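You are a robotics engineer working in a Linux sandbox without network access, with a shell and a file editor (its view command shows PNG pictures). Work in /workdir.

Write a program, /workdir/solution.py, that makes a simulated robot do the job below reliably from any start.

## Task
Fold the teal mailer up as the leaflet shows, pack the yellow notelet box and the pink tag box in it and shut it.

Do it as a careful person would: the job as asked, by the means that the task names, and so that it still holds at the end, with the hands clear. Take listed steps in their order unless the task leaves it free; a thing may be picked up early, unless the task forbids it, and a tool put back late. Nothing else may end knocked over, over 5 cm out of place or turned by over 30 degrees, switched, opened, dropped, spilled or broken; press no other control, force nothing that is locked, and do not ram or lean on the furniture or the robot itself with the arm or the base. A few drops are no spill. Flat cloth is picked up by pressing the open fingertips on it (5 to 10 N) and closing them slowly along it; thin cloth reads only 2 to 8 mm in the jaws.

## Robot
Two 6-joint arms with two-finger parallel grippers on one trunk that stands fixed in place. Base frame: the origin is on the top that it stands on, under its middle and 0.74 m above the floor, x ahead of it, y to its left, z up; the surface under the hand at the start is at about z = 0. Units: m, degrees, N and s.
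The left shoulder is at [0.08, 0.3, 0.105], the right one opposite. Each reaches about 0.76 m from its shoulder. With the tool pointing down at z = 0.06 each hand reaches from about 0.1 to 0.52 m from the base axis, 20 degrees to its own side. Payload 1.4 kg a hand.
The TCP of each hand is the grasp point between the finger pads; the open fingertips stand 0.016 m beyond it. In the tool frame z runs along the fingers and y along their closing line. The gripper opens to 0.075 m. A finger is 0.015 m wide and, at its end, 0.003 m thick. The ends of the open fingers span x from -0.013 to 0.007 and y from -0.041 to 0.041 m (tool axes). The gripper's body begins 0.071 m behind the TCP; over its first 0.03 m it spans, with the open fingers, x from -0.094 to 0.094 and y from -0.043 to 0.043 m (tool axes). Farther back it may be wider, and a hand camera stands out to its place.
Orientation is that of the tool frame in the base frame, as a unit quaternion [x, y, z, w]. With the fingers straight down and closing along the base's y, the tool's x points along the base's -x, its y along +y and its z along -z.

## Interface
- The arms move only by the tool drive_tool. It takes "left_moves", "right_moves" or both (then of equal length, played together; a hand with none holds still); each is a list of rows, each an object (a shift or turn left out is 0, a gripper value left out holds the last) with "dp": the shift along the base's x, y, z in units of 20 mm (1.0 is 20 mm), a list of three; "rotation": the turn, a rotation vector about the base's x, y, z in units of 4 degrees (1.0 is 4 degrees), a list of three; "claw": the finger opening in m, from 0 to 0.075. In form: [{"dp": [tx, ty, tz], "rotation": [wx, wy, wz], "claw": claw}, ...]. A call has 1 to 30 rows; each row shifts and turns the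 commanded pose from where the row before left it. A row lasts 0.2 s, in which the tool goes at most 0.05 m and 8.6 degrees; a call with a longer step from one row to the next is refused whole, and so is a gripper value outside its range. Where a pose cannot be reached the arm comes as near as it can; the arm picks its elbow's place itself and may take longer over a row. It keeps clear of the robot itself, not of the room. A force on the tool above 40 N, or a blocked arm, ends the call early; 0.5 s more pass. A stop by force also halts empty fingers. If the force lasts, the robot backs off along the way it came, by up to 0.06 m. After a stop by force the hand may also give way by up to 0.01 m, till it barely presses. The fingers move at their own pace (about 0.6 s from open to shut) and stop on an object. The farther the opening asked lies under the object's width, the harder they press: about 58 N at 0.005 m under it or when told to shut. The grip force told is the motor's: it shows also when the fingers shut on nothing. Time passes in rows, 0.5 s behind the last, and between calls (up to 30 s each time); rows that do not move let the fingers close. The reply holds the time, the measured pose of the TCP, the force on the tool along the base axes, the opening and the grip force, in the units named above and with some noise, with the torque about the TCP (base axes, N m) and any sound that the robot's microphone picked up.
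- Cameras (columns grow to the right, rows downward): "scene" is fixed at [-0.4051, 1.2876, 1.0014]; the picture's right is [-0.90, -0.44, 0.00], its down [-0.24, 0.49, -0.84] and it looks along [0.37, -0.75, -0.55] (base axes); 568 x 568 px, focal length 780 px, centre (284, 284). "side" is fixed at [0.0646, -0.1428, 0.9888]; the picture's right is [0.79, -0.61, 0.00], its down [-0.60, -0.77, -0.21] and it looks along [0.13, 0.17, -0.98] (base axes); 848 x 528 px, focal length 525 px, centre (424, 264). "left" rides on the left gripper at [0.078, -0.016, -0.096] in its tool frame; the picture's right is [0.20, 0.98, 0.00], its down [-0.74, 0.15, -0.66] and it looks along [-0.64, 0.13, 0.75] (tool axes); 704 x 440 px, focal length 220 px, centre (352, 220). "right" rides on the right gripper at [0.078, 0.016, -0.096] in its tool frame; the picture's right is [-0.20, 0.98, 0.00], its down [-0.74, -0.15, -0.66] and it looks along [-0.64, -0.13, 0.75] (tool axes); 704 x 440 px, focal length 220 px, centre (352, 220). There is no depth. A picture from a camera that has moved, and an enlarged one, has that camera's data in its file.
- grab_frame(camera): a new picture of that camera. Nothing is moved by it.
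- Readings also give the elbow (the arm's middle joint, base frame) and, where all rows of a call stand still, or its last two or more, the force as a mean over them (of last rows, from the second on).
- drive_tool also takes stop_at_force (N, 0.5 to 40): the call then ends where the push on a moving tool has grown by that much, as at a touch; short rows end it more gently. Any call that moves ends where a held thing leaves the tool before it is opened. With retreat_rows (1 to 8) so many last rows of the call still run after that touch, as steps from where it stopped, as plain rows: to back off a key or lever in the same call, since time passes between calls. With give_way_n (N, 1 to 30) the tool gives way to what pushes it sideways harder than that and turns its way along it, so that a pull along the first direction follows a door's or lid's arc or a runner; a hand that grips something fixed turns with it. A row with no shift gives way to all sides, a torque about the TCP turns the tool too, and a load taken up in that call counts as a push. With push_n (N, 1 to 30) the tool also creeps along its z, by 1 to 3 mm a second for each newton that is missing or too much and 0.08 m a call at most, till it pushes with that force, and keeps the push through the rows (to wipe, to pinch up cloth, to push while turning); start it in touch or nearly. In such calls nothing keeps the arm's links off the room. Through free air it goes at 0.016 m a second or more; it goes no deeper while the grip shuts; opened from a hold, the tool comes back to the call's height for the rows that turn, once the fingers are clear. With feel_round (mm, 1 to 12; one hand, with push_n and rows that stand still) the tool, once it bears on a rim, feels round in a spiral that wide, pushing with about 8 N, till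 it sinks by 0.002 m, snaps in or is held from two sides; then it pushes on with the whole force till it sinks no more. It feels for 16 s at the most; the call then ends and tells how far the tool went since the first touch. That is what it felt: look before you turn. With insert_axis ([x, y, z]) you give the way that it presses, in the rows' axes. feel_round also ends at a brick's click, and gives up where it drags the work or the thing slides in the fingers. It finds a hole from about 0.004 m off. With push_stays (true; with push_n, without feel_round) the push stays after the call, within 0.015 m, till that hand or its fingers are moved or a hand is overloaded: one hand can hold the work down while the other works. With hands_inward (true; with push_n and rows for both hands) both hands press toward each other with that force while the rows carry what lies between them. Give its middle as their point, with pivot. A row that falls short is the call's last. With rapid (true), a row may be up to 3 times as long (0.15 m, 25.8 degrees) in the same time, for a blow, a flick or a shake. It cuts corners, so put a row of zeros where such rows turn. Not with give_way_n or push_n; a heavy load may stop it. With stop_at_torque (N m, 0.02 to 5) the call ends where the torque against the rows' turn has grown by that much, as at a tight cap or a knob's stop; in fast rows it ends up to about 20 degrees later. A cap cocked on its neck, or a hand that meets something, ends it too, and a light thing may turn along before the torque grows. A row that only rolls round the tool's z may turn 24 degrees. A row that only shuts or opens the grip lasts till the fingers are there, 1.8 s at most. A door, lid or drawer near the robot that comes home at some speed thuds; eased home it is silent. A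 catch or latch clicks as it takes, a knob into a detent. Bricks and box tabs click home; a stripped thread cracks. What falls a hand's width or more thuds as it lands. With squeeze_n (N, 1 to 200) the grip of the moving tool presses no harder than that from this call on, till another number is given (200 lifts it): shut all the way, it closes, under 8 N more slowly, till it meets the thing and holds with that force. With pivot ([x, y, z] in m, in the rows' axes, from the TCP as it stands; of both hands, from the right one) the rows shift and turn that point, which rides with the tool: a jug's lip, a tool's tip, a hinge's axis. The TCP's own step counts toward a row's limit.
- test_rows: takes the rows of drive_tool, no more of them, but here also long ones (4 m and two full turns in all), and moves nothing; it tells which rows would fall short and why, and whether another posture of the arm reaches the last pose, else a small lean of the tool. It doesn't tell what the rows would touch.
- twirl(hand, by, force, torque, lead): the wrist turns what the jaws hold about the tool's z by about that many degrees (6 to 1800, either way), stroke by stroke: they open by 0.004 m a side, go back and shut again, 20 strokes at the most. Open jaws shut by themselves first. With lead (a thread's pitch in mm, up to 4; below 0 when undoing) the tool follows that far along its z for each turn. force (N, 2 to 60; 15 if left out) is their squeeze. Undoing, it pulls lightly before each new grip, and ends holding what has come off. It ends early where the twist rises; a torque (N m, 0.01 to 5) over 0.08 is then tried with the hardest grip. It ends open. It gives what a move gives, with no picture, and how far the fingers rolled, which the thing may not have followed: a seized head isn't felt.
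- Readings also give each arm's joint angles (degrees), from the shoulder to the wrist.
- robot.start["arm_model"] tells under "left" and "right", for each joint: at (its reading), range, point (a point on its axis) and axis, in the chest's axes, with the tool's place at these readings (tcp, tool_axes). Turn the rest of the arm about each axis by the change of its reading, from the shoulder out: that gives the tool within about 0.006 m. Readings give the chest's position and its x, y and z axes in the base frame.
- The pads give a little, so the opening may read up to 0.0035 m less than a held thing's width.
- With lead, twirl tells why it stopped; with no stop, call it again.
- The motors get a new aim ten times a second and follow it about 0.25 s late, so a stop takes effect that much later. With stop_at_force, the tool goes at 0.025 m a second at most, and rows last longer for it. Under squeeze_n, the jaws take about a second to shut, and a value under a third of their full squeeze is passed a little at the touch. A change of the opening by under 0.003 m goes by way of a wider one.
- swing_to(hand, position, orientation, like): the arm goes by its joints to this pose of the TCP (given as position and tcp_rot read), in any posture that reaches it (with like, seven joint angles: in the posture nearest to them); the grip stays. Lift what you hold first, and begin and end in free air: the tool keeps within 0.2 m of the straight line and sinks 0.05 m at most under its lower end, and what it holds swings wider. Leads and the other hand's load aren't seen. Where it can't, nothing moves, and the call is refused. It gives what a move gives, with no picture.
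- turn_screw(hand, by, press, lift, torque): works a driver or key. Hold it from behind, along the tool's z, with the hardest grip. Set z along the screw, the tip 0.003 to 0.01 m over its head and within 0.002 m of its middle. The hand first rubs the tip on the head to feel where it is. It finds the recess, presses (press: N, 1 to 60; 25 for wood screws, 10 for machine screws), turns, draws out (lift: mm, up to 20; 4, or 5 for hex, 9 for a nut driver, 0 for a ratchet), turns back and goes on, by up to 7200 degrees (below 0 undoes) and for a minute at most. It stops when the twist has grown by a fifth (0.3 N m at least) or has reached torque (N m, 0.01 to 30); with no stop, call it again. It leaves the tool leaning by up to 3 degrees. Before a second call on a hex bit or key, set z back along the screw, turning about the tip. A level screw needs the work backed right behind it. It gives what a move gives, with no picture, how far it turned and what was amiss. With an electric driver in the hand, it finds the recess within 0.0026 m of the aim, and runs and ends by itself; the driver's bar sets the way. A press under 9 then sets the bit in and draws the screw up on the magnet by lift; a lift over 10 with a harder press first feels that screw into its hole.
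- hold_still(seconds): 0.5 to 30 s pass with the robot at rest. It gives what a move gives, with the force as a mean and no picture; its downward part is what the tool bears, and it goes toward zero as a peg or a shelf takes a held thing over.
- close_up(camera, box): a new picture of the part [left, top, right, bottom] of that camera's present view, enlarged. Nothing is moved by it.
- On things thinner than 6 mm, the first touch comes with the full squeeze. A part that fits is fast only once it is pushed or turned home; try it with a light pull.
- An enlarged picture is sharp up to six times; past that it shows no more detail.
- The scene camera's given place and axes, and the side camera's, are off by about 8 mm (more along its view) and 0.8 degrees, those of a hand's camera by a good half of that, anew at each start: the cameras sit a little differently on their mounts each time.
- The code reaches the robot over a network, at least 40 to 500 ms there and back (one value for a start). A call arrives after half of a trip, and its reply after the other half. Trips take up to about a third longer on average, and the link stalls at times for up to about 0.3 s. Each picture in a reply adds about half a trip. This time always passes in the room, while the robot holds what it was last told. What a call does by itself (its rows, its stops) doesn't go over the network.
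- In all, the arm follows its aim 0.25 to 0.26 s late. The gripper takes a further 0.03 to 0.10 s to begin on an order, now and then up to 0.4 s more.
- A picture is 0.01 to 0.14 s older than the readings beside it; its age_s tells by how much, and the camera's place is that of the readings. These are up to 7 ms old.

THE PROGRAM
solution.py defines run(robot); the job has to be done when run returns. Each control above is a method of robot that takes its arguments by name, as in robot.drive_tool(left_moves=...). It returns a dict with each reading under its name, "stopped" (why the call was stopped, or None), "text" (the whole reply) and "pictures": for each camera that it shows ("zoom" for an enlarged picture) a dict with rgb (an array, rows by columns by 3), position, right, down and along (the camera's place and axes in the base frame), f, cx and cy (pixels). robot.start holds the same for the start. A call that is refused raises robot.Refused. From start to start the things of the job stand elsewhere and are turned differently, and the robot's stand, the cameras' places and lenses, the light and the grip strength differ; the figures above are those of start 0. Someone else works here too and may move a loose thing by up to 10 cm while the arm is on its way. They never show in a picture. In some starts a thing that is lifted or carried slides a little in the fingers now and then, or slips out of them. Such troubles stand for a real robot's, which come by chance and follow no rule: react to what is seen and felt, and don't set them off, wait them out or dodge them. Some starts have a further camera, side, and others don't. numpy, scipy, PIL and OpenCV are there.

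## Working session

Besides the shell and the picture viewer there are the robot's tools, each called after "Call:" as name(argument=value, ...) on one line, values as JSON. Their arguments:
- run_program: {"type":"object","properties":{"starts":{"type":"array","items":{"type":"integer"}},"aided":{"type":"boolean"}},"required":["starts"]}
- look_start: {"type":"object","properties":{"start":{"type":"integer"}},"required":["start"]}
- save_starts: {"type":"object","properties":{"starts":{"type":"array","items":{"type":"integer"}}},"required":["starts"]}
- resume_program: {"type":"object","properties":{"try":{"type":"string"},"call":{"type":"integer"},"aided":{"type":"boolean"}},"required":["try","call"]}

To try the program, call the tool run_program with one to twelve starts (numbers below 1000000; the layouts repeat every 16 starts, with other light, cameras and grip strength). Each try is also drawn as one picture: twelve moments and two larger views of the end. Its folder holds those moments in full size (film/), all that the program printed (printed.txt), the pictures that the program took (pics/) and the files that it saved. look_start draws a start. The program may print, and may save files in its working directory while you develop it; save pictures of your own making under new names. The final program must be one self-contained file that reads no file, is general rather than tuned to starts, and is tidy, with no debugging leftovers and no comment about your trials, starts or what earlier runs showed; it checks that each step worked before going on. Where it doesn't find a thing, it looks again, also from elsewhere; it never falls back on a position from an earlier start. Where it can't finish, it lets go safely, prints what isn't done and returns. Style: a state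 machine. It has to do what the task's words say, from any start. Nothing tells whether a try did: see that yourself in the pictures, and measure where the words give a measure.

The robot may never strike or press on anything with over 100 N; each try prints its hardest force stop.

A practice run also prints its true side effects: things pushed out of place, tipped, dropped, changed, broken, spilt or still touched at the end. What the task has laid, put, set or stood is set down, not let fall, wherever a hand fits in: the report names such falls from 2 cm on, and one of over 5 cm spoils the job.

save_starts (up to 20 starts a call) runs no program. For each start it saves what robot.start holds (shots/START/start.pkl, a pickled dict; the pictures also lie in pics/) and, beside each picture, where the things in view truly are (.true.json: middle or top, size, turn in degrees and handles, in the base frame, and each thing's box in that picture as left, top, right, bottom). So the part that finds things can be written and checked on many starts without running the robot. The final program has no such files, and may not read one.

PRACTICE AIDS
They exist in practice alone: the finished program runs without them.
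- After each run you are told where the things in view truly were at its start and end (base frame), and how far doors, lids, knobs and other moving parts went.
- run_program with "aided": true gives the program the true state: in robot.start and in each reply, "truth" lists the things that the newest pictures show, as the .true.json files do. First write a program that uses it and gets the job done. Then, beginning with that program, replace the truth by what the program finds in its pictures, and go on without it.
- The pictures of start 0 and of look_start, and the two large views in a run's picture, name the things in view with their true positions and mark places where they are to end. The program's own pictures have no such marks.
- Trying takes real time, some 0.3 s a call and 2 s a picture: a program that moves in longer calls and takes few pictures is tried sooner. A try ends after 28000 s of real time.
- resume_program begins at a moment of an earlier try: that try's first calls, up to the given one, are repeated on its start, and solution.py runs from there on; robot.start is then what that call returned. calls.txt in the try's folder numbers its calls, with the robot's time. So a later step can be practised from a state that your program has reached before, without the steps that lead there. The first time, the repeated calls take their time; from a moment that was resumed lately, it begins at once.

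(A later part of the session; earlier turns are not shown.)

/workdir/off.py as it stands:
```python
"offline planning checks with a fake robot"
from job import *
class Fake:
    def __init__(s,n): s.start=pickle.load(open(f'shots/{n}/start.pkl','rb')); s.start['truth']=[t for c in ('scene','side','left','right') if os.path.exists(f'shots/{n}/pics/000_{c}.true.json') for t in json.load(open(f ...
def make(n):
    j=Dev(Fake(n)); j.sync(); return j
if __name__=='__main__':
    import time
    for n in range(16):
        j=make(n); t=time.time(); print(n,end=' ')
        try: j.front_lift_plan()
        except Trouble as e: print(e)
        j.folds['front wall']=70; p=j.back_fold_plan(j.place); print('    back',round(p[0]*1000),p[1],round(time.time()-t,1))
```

```bash
cd /workdir && ls && wc -l src/*.py lab.py job.py off.py && cat src/a_base.py src/b_arm.py
```

```text
__pycache__
cal0.py
chk.py
d1.py
d2.py
d3.py
d4.py
d5.py
d6.py
dev.py
fr.py
fr2.py
geo.py
job.py
kin.py
lab.py
m.py
off.py
pics
rect.py
rr.txt
runs
shots
shp.py
solution.py
src
start0
top.py
v
vis.py
  103 src/a_base.py
  220 src/b_arm.py
   81 src/c_mailer.py
  167 src/d_room.py
  130 src/f_hands.py
  150 src/g_walls.py
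   50 lab.py
   39 job.py
   13 off.py
  953 total
import cv2
import numpy as np
from scipy.ndimage import map_coordinates
from scipy.spatial.transform import Rotation

HANDS = ("left", "right")
MM = 0.001
EX, EY, EZ = np.eye(3)


class Trouble(Exception):
    """A step could not be done."""


# ---------------------------------------------------------------- geometry

def unit(v):
    v = np.asarray(v, float)
    return v / (np.linalg.norm(v) + 1e-12)


def spin(axis, angle):
    """Rotation about a unit axis, the angle in radians."""
    x, y, z = axis
    c, s = np.cos(angle), np.sin(angle)
    t = 1 - c
    return np.array([[t * x * x + c, t * x * y - s * z, t * x * z + s * y],
                     [t * x * y + s * z, t * y * y + c, t * y * z - s * x],
                     [t * x * z - s * y, t * y * z + s * x, t * z * z + c]])


def turn(axis, degrees):
    return spin(axis, np.radians(degrees))


def exp_rot(v):
    return spin(unit(v), np.linalg.norm(v))


def log_rot(R):
    v = 0.5 * np.array([R[2, 1] - R[1, 2], R[0, 2] - R[2, 0], R[1, 0] - R[0, 1]])
    s, c = np.linalg.norm(v), 0.5 * (np.trace(R) - 1)
    if c < -0.99:
        return Rotation.from_matrix(R).as_rotvec()
    return v if s < 1e-9 else v * np.arctan2(s, c) / s


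def pose(p=(0, 0, 0), R=np.eye(3)):
    T = np.eye(4)
    T[:3, :3], T[:3, 3] = R, p
    return T


def inverse(T):
    return pose(-T[:3, :3].T @ T[:3, 3], T[:3, :3].T)


def carry(T, points):
    return np.asarray(points) @ T[:3, :3].T + T[:3, 3]


def flat_pose(x, y, yaw):
    """A pose on the table, the yaw in radians."""
    return pose((x, y, 0), spin(EZ, yaw))


def yaw_of(T):
    return np.arctan2(T[1, 0], T[0, 0])


def gap(A, B):
    """Shift and rotation vector that lead from pose A to pose B."""
    return np.r_[B[:3, 3] - A[:3, 3], log_rot(B[:3, :3] @ A[:3, :3].T)]


def blend(A, B, share):
    g = gap(A, B) * share
    return pose(A[:3, 3] + g[:3], exp_rot(g[3:]) @ A[:3, :3])


def shifted(T, d):
    return pose(T[:3, 3] + d, T[:3, :3])


def cross(a, b):
    """Cross product over the last axis."""
    return np.stack([a[..., 1] * b[..., 2] - a[..., 2] * b[..., 1],
                     a[..., 2] * b[..., 0] - a[..., 0] * b[..., 2],
                     a[..., 0] * b[..., 1] - a[..., 1] * b[..., 0]], -1)


def camera_pose(picture):
    R = np.stack([picture["right"], picture["down"], picture["along"]], 1)
    U, _, V = np.linalg.svd(R)
    return pose(picture["position"], U @ V)


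def project(picture, X):
    """Pixels of points given in the camera's frame."""
    z = np.maximum(X[..., 2], 1e-3)
    return np.stack([picture["cx"] + picture["f"] * X[..., 0] / z,
                     picture["cy"] + picture["f"] * X[..., 1] / z], -1)


# ---------------------------------------------------------------- arms

JOINTS = [0, 1, 3, 4, 5, 6]
TIP = 0.016                                  # fingertips beyond the TCP
STIFFNESS = np.array([80.0, 80.0, 80.0, 10.0, 10.0, 10.0])
TIP_POINT = np.array([-0.0015, 0, TIP])
FRICTION = np.radians([0.55, 0.9, 1.1, 1.3, 1.25, 1.25])

# What the readings miss: joint offsets, base shift, sag, backlash and the camera's mount.
OFFSET, BASE, SAG, LASH, MOUNT = slice(0, 6), slice(6, 9), slice(9, 15), slice(15, 21), slice(21, 27)
ERROR_SPREAD = np.r_[np.radians([1.5, 1.0, 1.0, 3.0, 2.0, 2.5]), [0.012] * 3,
                     np.radians([0.001, 0.05, 0.1, 0.5, 0.5, 0.5]), np.radians([0.08] * 6),
                     [0.003] * 3, np.radians([0.5] * 3)]
ERROR_MEAN = np.r_[np.zeros(9), np.radians([0, 0.02, 0.0, 0.5, 0.6, 0.3]),
                   -np.radians([0.1, 0.03, 0.05, 0.15, 0.17, 0.25]), np.zeros(6)]


class Arm:
    """Kinematics of one arm, as read and as it truly stands."""

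    def __init__(self, start, hand):
        model, chest = start["arm_model"][hand], np.array(start["chest position"])
        self.hand = hand
        self.zero = np.radians(model["at"])[JOINTS]
        self.limits = np.radians(model["range"])[JOINTS]
        self.points = np.array(model["point"])[JOINTS] + chest
        self.axes = np.array([unit(a) for a in np.array(model["axis"])[JOINTS]])
        U, _, V = np.linalg.svd(np.array(model["tool_axes"]).T)
        self.tool = pose(np.array(model["tcp"]) + chest, U @ V)
        self.foot = self.points[0] * [1, 1, 0]
        self.error = ERROR_MEAN.copy()
        self.heading = np.zeros(6)           # which way each joint last went, -1 to 1
        self.friction = FRICTION.copy()
        self.bias = np.zeros(6)
        self.command = None
        self.claw = start[hand + "_grip_width"]
        self.q = self.aim = self.zero.copy()
        self.read(start)
        self.mount = inverse(self.chain(self.q)[0]) @ camera_pose(start["pictures"][hand])

    def read(self, reply):
        h = self.hand
        q = np.radians(reply[h + "_joint angles"])[JOINTS]
        self.q = q
        self.width = reply[h + "_grip_width"]
        self.force = np.array(reply[h + "_contact_force"])

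    def chain(self, q):
        """The tool's pose, and a point and the axis of each joint."""
        R, t = np.eye(3), np.zeros(3)
        points, axes = np.empty((6, 3)), np.empty((6, 3))
        for j, angle in enumerate(q - self.zero):
            points[j], axes[j] = R @ self.points[j] + t, R @ self.axes[j]
            R = R @ spin(self.axes[j], angle)
            t = points[j] - R @ self.points[j]
        return pose(t, R) @ self.tool, points, axes

    def weight(self, q):
        """Rough gravity torque at each joint."""
        T, P, A = self.chain(q)
        centres = np.array([P[0], (P[1] + P[2]) / 2, (P[2] + P[3]) / 2, P[4], P[5], carry(T, (-0.04, 0, -0.09))])
        loads = -9.81 * np.array([0, 1.2, 1.0, 0.45, 0.4, 0.6])
        total = np.cumsum(loads[::-1])[::-1]
        lever = np.cumsum((centres * loads[:, None])[::-1], 0)[::-1] - P * total[:, None]
        return A[:, 0] * lever[:, 1] - A[:, 1] * lever[:, 0]

    def bend(self, q, heading):
        e = self.error
        return e[OFFSET] + e[SAG] * self.weight(q) + e[LASH] * heading

    def true_pose(self, q=None, heading=None):
        q = self.q if q is None else q
        heading = self.heading if heading is None else heading
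        return shifted(self.chain(q + self.bend(q, heading))[0], self.error[BASE])

    def true_mount(self):
        e = self.error[MOUNT]
        return self.mount @ pose(e[:3], exp_rot(e[3:]))

    def solve(self, goal, q):
        """Joint angles near q for a pose as read, and what is left of the miss."""
        q = q.copy()
        for _ in range(40):
            T, P, A = self.chain(q)
            miss = gap(T, goal)
            if np.abs(miss).max() < 2e-5:
                break
            J = np.vstack([cross(A, T[:3, 3] - P).T, A.T])
            step = np.linalg.solve(J.T @ J + 1e-6 * np.eye(6), J.T @ miss)
            q += step * min(1, 0.4 / np.abs(step).max())
        return q, np.abs(miss).max()

    def seed(self, goal):
        """A posture with the elbow up from which to solve for a pose."""
        wrist = carry(goal, (-0.044, 0, -0.17)) - self.foot
        return np.r_[np.arctan2(wrist[1], wrist[0]) * self.axes[0, 2], np.radians([15, 95, 55, 90, 0])]

    def reach(self, goal, q=None):
        """Readings at which the tool truly stands at the goal, and the miss."""
        q = self.seed(goal) if q is None else q + self.error[OFFSET]
        bent, miss = self.solve(shifted(goal, -self.error[BASE]), q)
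        bent[5] = (bent[5] + np.pi) % (2 * np.pi) - np.pi
        return bent - self.bend(bent - self.error[OFFSET], 0), miss

    def sweep(self, first, last, speed=0.035, swivel=7.0):
        """True poses, one a row, along which the joints turn evenly between two postures."""
        rough = [self.true_pose(q, 0) for q in np.linspace(first, last, 7)]
        steps = 6 * np.array([gap(a, b) for a, b in zip(rough, rough[1:])])
        n = int(max(np.linalg.norm(steps[:, :3], axis=1).max() / speed,
                    np.degrees(np.linalg.norm(steps[:, 3:], axis=1).max()) / swivel)) + 1
        return [self.true_pose(q, 0) for q in np.linspace(first, last, n + 1)[1:]]

    def torques(self, q, force):
        """Joint torques that make the fingertips push with this force."""
        T, P, A = self.chain(q)
        return cross(A, carry(T, TIP_POINT) - P) @ force

    def slack(self, q):
        """Degrees to the nearest end of a joint's range."""
        return np.degrees(np.minimum(q - self.limits[:, 0], self.limits[:, 1] - q).min())


class Body:
    """Drives both arms along true poses, leading each joint by its friction."""

    def __init__(self, robot):
        self.robot = robot
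        self.arms = {h: Arm(robot.start, h) for h in HANDS}
        self.reply = robot.start

    def take(self, reply):
        self.reply = reply
        for arm in self.arms.values():
            before = arm.q
            arm.read(reply)
            if arm.command is None:
                arm.heading = np.clip(arm.heading + (arm.q - before) / np.radians(0.3), -1, 1)
        return reply

    def where(self, hand):
        return self.arms[hand].true_pose()

    def swing(self, hand, goal):
        arm = self.arms[hand]
        q, _ = arm.reach(goal)
        T = arm.chain(q)[0]
        arm.command = None
        self.take(self.robot.swing_to(hand=hand, position=T[:3, 3].tolist(),
                                      orientation=Rotation.from_matrix(T[:3, :3]).as_quat().tolist(),
                                      like=np.insert(np.degrees(q), 2, 0).tolist()))
        arm.command, arm.aim = T, q

    def follow(self, paths, claws=None, still=0, pushes=None, **options):
        """Runs lists of true poses, one pose a row. Returns why it ended early, or None."""
        claws, pushes = claws or {}, pushes or {}
        count = max(len(p) for p in paths.values())
        plans = {}
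        for hand, path in paths.items():
            arm = self.arms[hand]
            q, heading, plan = arm.q, arm.heading, []
            for k in range(count):
                goal, miss = arm.reach(path[min(k, len(path) - 1)], q)
                if miss > 1e-3:
                    raise Trouble(f"the {hand} hand cannot reach")
                heading = np.clip(heading + (goal - q) / np.radians(0.15), -1, 1)
                q = goal
                aim = q + (arm.friction - arm.error[LASH]) * heading - arm.bias
                if hand in pushes:
                    push = np.atleast_2d(pushes[hand])
                    aim = aim + arm.torques(q, push[min(k, len(push) - 1)]) / STIFFNESS
                aim = np.clip(aim, arm.limits[:, 0] + 0.01, arm.limits[:, 1] - 0.01)
                plan.append((arm.chain(aim)[0], heading, aim))
            plans[hand] = plan
        rows, states = {h: [] for h in paths}, {h: [] for h in paths}
        last = {h: self.arms[h].command for h in paths}
        for k in range(count + still):
            steps = {h: gap(last[h], plans[h][min(k, count - 1)][0]) for h in paths}
            parts = max(int(max(np.linalg.norm(s[:3]) / 0.048, np.linalg.norm(s[3:]) / 0.147)) + 1
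                        for s in steps.values())
            for hand, step in steps.items():
                row = {"dp": (step[:3] / parts / 0.02).tolist(),
                       "rotation": (np.degrees(step[3:]) / parts / 4).tolist()}
                if hand in claws:
                    claw = np.atleast_1d(claws[hand])
                    row["claw"] = self.arms[hand].claw = float(claw[min(k, len(claw) - 1)])
                state = plans[hand][min(k, count - 1)]
                rows[hand] += [row] * parts
                states[hand] += [(blend(last[hand], state[0], (i + 1) / parts),) + state[1:] for i in range(parts)]
                last[hand] = state[0]
        total = len(next(iter(rows.values())))
        size = -(-total // -(-total // 30))
        for first in range(0, total, size):
            reply = self.take(self.robot.drive_tool(
                **{h + "_moves": r[first:first + size] for h, r in rows.items()}, **options))
            for hand in paths:
                arm = self.arms[hand]
                arm.command, arm.heading, arm.aim = states[hand][min(first + size, total) - 1]
            short = [k + ": " + reply[k] for k in reply if "out of reach" in k]
            if reply["stopped"] or short:
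                for hand in HANDS if reply["stopped"] else paths:
                    arm = self.arms[hand]
                    arm.command, arm.aim = arm.chain(arm.q)[0], arm.q
                return reply["stopped"] or short[0]
        return None

    @staticmethod
    def line(here, goals, speed, swivel=6.0):
        """Poses along straight lines through the goals; speed in m and swivel in degrees a row."""
        path = []
        for goal in goals:
            g = gap(here, goal)
            n = int(max(np.linalg.norm(g[:3]) / speed, np.degrees(np.linalg.norm(g[3:])) / swivel)) + 1
            path += [blend(here, goal, (k + 1) / n) for k in range(n)]
            here = goal
        return path

    def picture(self, camera):
        return self.robot.grab_frame(camera=camera)["pictures"][camera]
```

```bash
cd /workdir && cat src/c_mailer.py src/d_room.py src/f_hands.py
```

```text
# ---------------------------------------------------------------- the mailer
# Its frame lies on the table under the middle of its floor: x along the front wall, y toward the lid.
# A side is -1 (left) or 1 (right), an end -1 (front) or 1 (back). Its measures are in mm.

CARD = 3.0
END_FOLD, SIDE_FOLD, EAR_FOLD, WING_FOLD = 56.5, 88.3, 85.0, 77.0
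RIM_FOLD, LINER_FOLD, LINER_EDGE = 146.4, 153.1, 208.8
LID_FOLD, TUCK_FOLD = 114.4, 224.0
SIDES = ENDS = (-1, 1)
WALL_NAME = {-1: "front wall", 1: "back wall"}
SIDE_NAME = {-1: "left", 1: "right"}


def ear_name(side, end):
    return f"{SIDE_NAME[side]} {WALL_NAME[end].split()[0]} ear"


def strip_names(side):
    return [f"{SIDE_NAME[side]} {part}" for part in ("outer wall", "wall top", "inner wall")]


def wing_name(side):
    return f"{SIDE_NAME[side]} lid wing"


class Panel:
    """A piece of the blank. It lies outward of its fold and turns up about it."""

    def __init__(self, parent, outward, fold, corners):
        corners = np.array(corners, float)
        following = np.roll(corners, -1, 0)
        if np.sum(corners[:, 0] * following[:, 1] - corners[:, 1] * following[:, 0]) < 0:
            corners = corners[::-1]
        self.parent, self.corners = parent, corners * MM
        self.axis = np.cross(outward, EZ)
        self.pivot = (fold * outward + CARD / 2 * EZ) * MM


def cut_blank():
    def mirrored(half, axis):
        flip = (-1, 1) if axis == 0 else (1, -1)
        return np.vstack([half, np.array(half)[::-1] * flip])

    wall = [(85.3, END_FOLD), (85.3, LID_FOLD)]
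    notch = [(10.7, LID_FOLD), (7.6, 106.8), (2.5, 104.0)]
    ear = [(EAR_FOLD, 59.5), (133, 59.8), (137, 63.9), (137, 96.6), (112.3, 110.3), (EAR_FOLD, 112.3)]
    wing = [(WING_FOLD, 117), (84.6, 118.7), (91.3, 121.7), (101.3, 128.7), (113, 142.8), (125.7, 162.8),
            (125.7, 200.3), (WING_FOLD, 217.6)]
    tuck = [(72.5, TUCK_FOLD), (72.5, 252), (70.8, 261), (66, 268.8), (58.5, 273.7), (50, 275.5)]
    strip = [(SIDE_FOLD, [(SIDE_FOLD, END_FOLD), (93.6, 57.8), (RIM_FOLD, 57.8)]),
             (RIM_FOLD, [(RIM_FOLD, 53.5), (LINER_FOLD, 53.5)]),
             (LINER_FOLD, [(LINER_FOLD, 53.3), (LINER_EDGE, 50.8)])]
    panels = {"floor": Panel(None, EY, 0, mirrored([(SIDE_FOLD, -END_FOLD), (SIDE_FOLD, END_FOLD)], 0)),
              "front wall": Panel("floor", -EY, END_FOLD, mirrored(wall + notch, 0) * (1, -1)),
              "back wall": Panel("floor", EY, END_FOLD, mirrored(wall, 0)),
              "lid": Panel("back wall", EY, LID_FOLD, mirrored([(77.5, LID_FOLD), (77.5, TUCK_FOLD)], 0)),
              "tuck flap": Panel("lid", EY, TUCK_FOLD, mirrored(tuck, 0))}
    for side in SIDES:
        for end in ENDS:
            panels[ear_name(side, end)] = Panel(WALL_NAME[end], side * EX, EAR_FOLD, np.array(ear) * (side, end))
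        panels[wing_name(side)] = Panel("lid", side * EX, WING_FOLD, np.array(wing) * (side, 1))
        parent = "floor"
        for name, (fold, half) in zip(strip_names(side), strip):
            panels[name] = Panel(parent, side * EX, fold, mirrored(half, 1) * (side, 1))
            parent = name
    return panels


PANELS = cut_blank()


def panel_poses(folds):
    """Where each panel has gone from its place in the flat blank, for fold angles in degrees."""
    poses = {"floor": np.eye(4)}
    for name, panel in PANELS.items():
        if panel.parent:
            R = turn(panel.axis, folds.get(name, 0))
            poses[name] = poses[panel.parent] @ pose(panel.pivot - R @ panel.pivot, R)
    return poses


# ---------------------------------------------------------------- clearance

FINGER_BALLS = np.array([(-1, 1, 12, 5), (-4, 3, -8, 8), (-18, 3, -6, 5), (-4, 7, -32, 9), (-22, 7, -26, 9),
                         (-39, 7, -28, 7), (-6, 11, -57, 12), (-32, 11, -55, 12), (-58, 11, -52, 11),
                         (-85, 11, -63, 11)]) * MM
PALM_BALLS = np.array([(x, y, -81, 13) for x in (-86, -59, -32, -6) for y in (-30, 0, 30)] +
                      [(-44, 0, z, 31) for z in (-115, -145)] + [(5, 0, -114, 10), (42, 0, -110, 14)]) * MM
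FINGERS = 2 * len(FINGER_BALLS)
HAND = FINGERS + len(PALM_BALLS) + 1
UPPER_ARM = slice(HAND, HAND + 6)
LINK_RADIUS = 0.04
POST_FOOT, POST_TOP = np.array([-0.007, -0.002, 0.098]), np.array([-0.147, 0, 0.5])
POST_DRUMS = (0.063, 0.054), (0.041, 0.098)  # radius and height
POLE_RADIUS = 0.032
ARM_DRUM, ARM_PLATE = (0.04, 0.166), (0.05, 0.117, 0.045)
UNREACHABLE = -1.0


def hull(arm, q, opening):
    """Balls (x, y, z, radius) that fill fingers, palm, camera and links."""
    T, P, _ = arm.chain(q)
    finger = FINGER_BALLS + (0, opening / 2, 0, 0)
    hand = np.vstack([finger, finger * (1, -1, 1, 1), PALM_BALLS, np.r_[arm.mount[:3, 3], 0.02]])
    hand[:, :3] = carry(T, hand[:, :3])
    links = np.vstack([np.linspace(P[j], P[j + 1], n) for j, n in ((1, 6), (2, 7), (3, 3))])
    return np.vstack([hand, np.c_[links, np.full(len(links), LINK_RADIUS)]])


def ball_gap(a, b):
    return (np.linalg.norm(a[:, None, :3] - b[None, :, :3], axis=2) - a[:, None, 3] - b[None, :, 3]).min()


def drum_gap(balls, foot, radius, height):
    aside = np.linalg.norm(balls[:, :2] - foot[:2], axis=1) - radius
    return (np.hypot(np.maximum(aside, 0), np.maximum(balls[:, 2] - height, 0)) - balls[:, 3]).min()


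def post_gap(balls):
    pole = POST_TOP - POST_FOOT
    d = balls[:, :3] - POST_FOOT
    d -= np.clip(d @ pole / (pole @ pole), 0, 2)[:, None] * pole
    return min([(np.linalg.norm(d, axis=1) - POLE_RADIUS - balls[:, 3]).min()] +
               [drum_gap(balls, POST_FOOT, *drum) for drum in POST_DRUMS])


def base_gap(balls, foot):
    d = np.maximum(np.abs(balls[:, :3] - foot) - ARM_PLATE, 0)
    return min((np.linalg.norm(d, axis=1) - balls[:, 3]).min(), drum_gap(balls, foot, *ARM_DRUM))


def plate_gap(balls, T, corners, thickness):
    """Gap to a plate whose underside has these corners in the plane z = 0 of the pose T."""
    X = carry(inverse(T), balls[:, :3])
    sides = np.roll(corners, -1, 0) - corners
    d = X[:, None, :2] - corners
    along = np.clip((d * sides).sum(2) / ((sides * sides).sum(1) + 1e-12), 0, 1)
    aside = np.linalg.norm(d - along[..., None] * sides, axis=2).min(1)
    level = (d[..., 1] < 0) != (d[..., 1] < sides[:, 1])
    inside = (level & (d[..., 0] < d[..., 1] * sides[:, 0] / (sides[:, 1] + 1e-15))).sum(1) % 2 == 1
    over = np.maximum(np.abs(X[:, 2] - thickness / 2) - thickness / 2, 0)
    return (np.hypot(np.where(inside, 0, aside), over) - balls[:, 3]).min()


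class Stance:
    """An arm at one pose: the space it truly fills, and that which the robot's own guard reckons with."""

    def __init__(self, arm, q, opening, force=np.zeros(3)):
        told = q + arm.torques(q, force) / STIFFNESS
        self.arm, self.q = arm, q
        self.true = hull(arm, q + arm.bend(q, 0), opening) + np.r_[arm.error[BASE], 0]
        self.told = hull(arm, told, opening)
        self.slack = min(arm.slack(q), arm.slack(told))

    def own_gap(self):
        """The least gap to the table, the post, the arms' bases and the joints' ends (a degree for 3 mm)."""
        foot = self.arm.foot
        gaps = [3 * MM * (self.slack - 1), (self.true[FINGERS:, 2] - self.true[FINGERS:, 3]).min()]
        for balls in (self.true, self.told):
            gaps += [post_gap(balls), base_gap(balls[:HAND], foot), base_gap(balls[:HAND], foot * (1, -1, 1))]
        gaps.append(ball_gap(self.told[:HAND], self.told[UPPER_ARM]) - 0.01)
        return min(gaps)

    def gap_to(self, other):
        return min(ball_gap(self.true, other.true), ball_gap(self.told, other.told))


class Room:
    """Knows what stands where, and finds free ways for the hands."""

    def __init__(self, body):
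        self.body = body
        self.plates = {}                     # name: (pose, corners, thickness)

    def stances(self, hand, poses, opening, force=np.zeros(3)):
        """The arm at each of the poses, or None if one is out of reach."""
        arm, q, found = self.body.arms[hand], None, []
        for T in poses:
            q, miss = arm.reach(T, q)
            if miss > 1e-3:
                return None
            found.append(Stance(arm, q, opening, force))
        return found

    def now(self, hand):
        arm = self.body.arms[hand]
        stance = Stance(arm, arm.q, arm.width)
        stance.told = hull(arm, arm.aim, arm.width)
        return stance

    def gap(self, stances, plates=(), others=()):
        """The least gap of the stances to the robot, to the plates and to the other arm's stances."""
        if stances is None:
            return UNREACHABLE
        balls = np.vstack([s.true for s in stances])
        return min([s.own_gap() for s in stances] + [plate_gap(balls, *plate) for plate in plates] +
                   [s.gap_to(o) for s in stances for o in others])

    def way(self, hand, goal, opening, plates):
        """Poses that lead to the goal, as clear of everything as can be, and their least gap."""
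        arm, start = self.body.arms[hand], self.body.where(hand)
        other = [self.now(partner(hand))]
        first, (last, miss) = arm.q, arm.reach(goal)
        if miss > 1e-3:
            raise Trouble(f"the {hand} hand cannot reach")

        def least(qs):
            return self.gap([Stance(arm, q, opening) for q in qs], plates, other)

        def raised(T, height):
            q, miss = arm.reach(shifted(T, height * EZ))
            return [np.clip(q, arm.limits[:, 0] + 0.05, arm.limits[:, 1] - 0.05)] if miss < 1e-3 else []

        enough = min(0.012, least([first]) - 0.002, least([last]) - 0.002)
        rest = [arm.reach(rest_pose(arm))[0]]
        routes = [[]]
        for height in (0.04, 0.09):
            up, down = raised(start, height), raised(goal, height)
            routes += [down, up, up + down]
        routes += [rest, up + rest + down, raised(start, 0.15) + rest + raised(goal, 0.15)]
        best = None
        for route in routes:
            knots = [first] + route + [last]
            qs = np.vstack([np.linspace(a, b, int(np.abs(b - a).max() / 0.09) + 3) for a, b in zip(knots, knots[1:])])
            found = least(qs), knots
            if best is None or found[0] > best[0]:
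                best = found
            if found[0] >= enough:
                break
        return [T for a, b in zip(best[1], best[1][1:]) for T in arm.sweep(a, b)], best[0]


def partner(hand):
    return HANDS[1 - HANDS.index(hand)]


def facing(along, x_axis):
    """The tool's orientation from the way its fingers point and the side its camera is on."""
    z = unit(along)
    x = unit(x_axis - z * np.dot(x_axis, z))
    return np.stack([x, np.cross(z, x), z], 1)


def rest_pose(arm):
    out = EX
    return pose(arm.foot + 0.2 * out + 0.19 * EZ, facing(0.55 * out - EZ, -out))


# ---------------------------------------------------------------- hand moves in the mailer's frame

def sin(degrees):
    return np.sin(np.radians(degrees))


def cos(degrees):
    return np.cos(np.radians(degrees))


def tool(side, tilt=0, lean=0, roll=0, yaw=0):
    """A hand that comes from one side, its camera outward and its jaws closing along y.

    Roll turns the camera to the front; tilt takes the wrist out to that side, lean takes it to the front.
    """
    return (turn(EZ, yaw) @ turn(EX, lean) @ turn(EY, side * tilt) @ turn(EZ, -side * roll) @
            facing(-EZ, side * EX))


def at(point, R, toward=None, opening=0.0):
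    """The pose that puts the fingertips at a point (mm), or the tip of the finger that lies toward a direction."""
    offset = TIP_POINT if toward is None else TIP_POINT + EY * np.sign(R[:, 1] @ toward) * opening / 2
    return pose(np.array(point, float) * MM - R @ offset + 0.005 * abs(R[2, 0]) * EZ, R)


def grip_on(u, v, way, flip=1):
    """The pose that pinches the flat blank at a point (mm), the wrist lying that way (degrees) from it."""
    back = np.array([cos(way), sin(way), 0])
    R = facing(-back, flip * np.cross(EZ, back))
    return pose(np.array([u, v, CARD / 2]) * MM - R @ TIP_POINT, R)


def about(name, angle):
    """The motion of turning by an angle about a panel's fold."""
    panel = PANELS[name]
    R = turn(panel.axis, angle)
    return pose(panel.pivot - R @ panel.pivot, R)


def between(rows, count):
    """Rows of numbers with that many steps from each to the next."""
    rows = np.array(rows, float)
    return np.vstack([np.linspace(a, b, count + 1)[1:] for a, b in zip(rows, rows[1:])])


def best_of(options, score):
    """The option with the highest score, and that score."""
    scores = [score(option) for option in options]
    return options[int(np.argmax(scores))], max(scores)


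class Hands:
    """Moves the hands round the mailer, whose place and folds it keeps."""

    def __init__(self, robot):
        self.robot = robot
        self.body = Body(robot)
        self.room = Room(self.body)
        self.place = np.eye(4)
        self.folds = {name: 0.0 for name in PANELS}

    def card(self, folds=None, place=None, names=PANELS):
        """The mailer's panels as plates."""
        poses = panel_poses(self.folds if folds is None else {**self.folds, **folds})
        place = self.place if place is None else place
        return [(place @ poses[name], PANELS[name].corners, CARD * MM) for name in names]

    def things(self):
        return list(self.room.plates.values())

    def stances(self, hand, poses, opening=0.0, force=(0, 0, 0), place=None):
        place = self.place if place is None else place
        return self.room.stances(hand, [place @ T for T in poses], opening, place[:3, :3] @ force)

    def here(self, hand):
        return inverse(self.place) @ self.body.where(hand)

    def tip(self, hand, toward=None):
        """Where the fingertips are (mm), or the tip of the finger that lies toward a direction."""
        T = self.here(hand)
        return (T[:3, 3] - at((0, 0, 0), T[:3, :3], toward, self.body.arms[hand].claw)[:3, 3]) / MM

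    def run(self, paths, claws=None, pushes=None, still=0):
        """Runs poses, and forces to push with, given in the mailer's frame."""
        why = self.body.follow({h: [self.place @ T for T in path] for h, path in paths.items()}, claws, still,
                               {h: np.array(f, float) @ self.place[:3, :3].T for h, f in (pushes or {}).items()})
        if why:
            raise Trouble(why)

    def trace(self, hand, poses, claw=None, push=None, still=0):
        self.run({hand: poses}, None if claw is None else {hand: claw}, None if push is None else {hand: push}, still)

    def slide(self, hand, *goals, speed=0.015, **options):
        self.trace(hand, self.body.line(self.here(hand), goals, speed), **options)

    def travel(self, hand, goal, claw=None):
        """Goes to a pose by a way that is clear of everything."""
        arm = self.body.arms[hand]
        opening = max(arm.width, claw or 0)
        path, _ = self.room.way(hand, self.place @ goal, opening, self.things() + self.card())
        self.trace(hand, [inverse(self.place) @ T for T in path], claw)

    def rest(self, hand):
        arm = self.body.arms[hand]
        if np.abs(gap(self.body.where(hand), rest_pose(arm))).max() > 0.03:
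            self.travel(hand, inverse(self.place) @ rest_pose(arm))
        if np.abs((arm.aim - arm.q) / FRICTION).max() > 1.8:
            self.body.swing(hand, rest_pose(arm))

    def leave(self, hand, *shifts, claw=None):
        self.withdraw(hand, *(shifts or [(0, 0, 50)]), claw=claw)
        self.rest(hand)

    def press(self, hand, T, force, claw, height=0.04):
        """Comes down on a pose from above and keeps pressing there."""
        self.travel(hand, shifted(T, height * EZ), claw)
        heights = np.r_[np.arange(height - 0.012, 0.012, -0.012), 0.012, 0.012, 0.009, 0.006, 0.003, np.zeros(5)]
        shares = np.r_[np.zeros(len(heights) - 4), 0.25, 0.5, 0.75, 1]
        self.trace(hand, [shifted(T, z * EZ) for z in heights], push=np.outer(shares, -force * EZ))

    def withdraw(self, hand, *shifts, claw=None):
        """Stops pushing, and leaves by these shifts (mm)."""
        T = self.here(hand)
        goals = [shifted(T, d * MM) for d in np.cumsum(np.array(shifts, float), 0)]
        self.trace(hand, [T] * (2 if claw is None else 4) + self.body.line(T, goals, 0.015), claw)

    def wait(self, seconds):
        self.body.take(self.robot.hold_still(seconds=seconds))
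```

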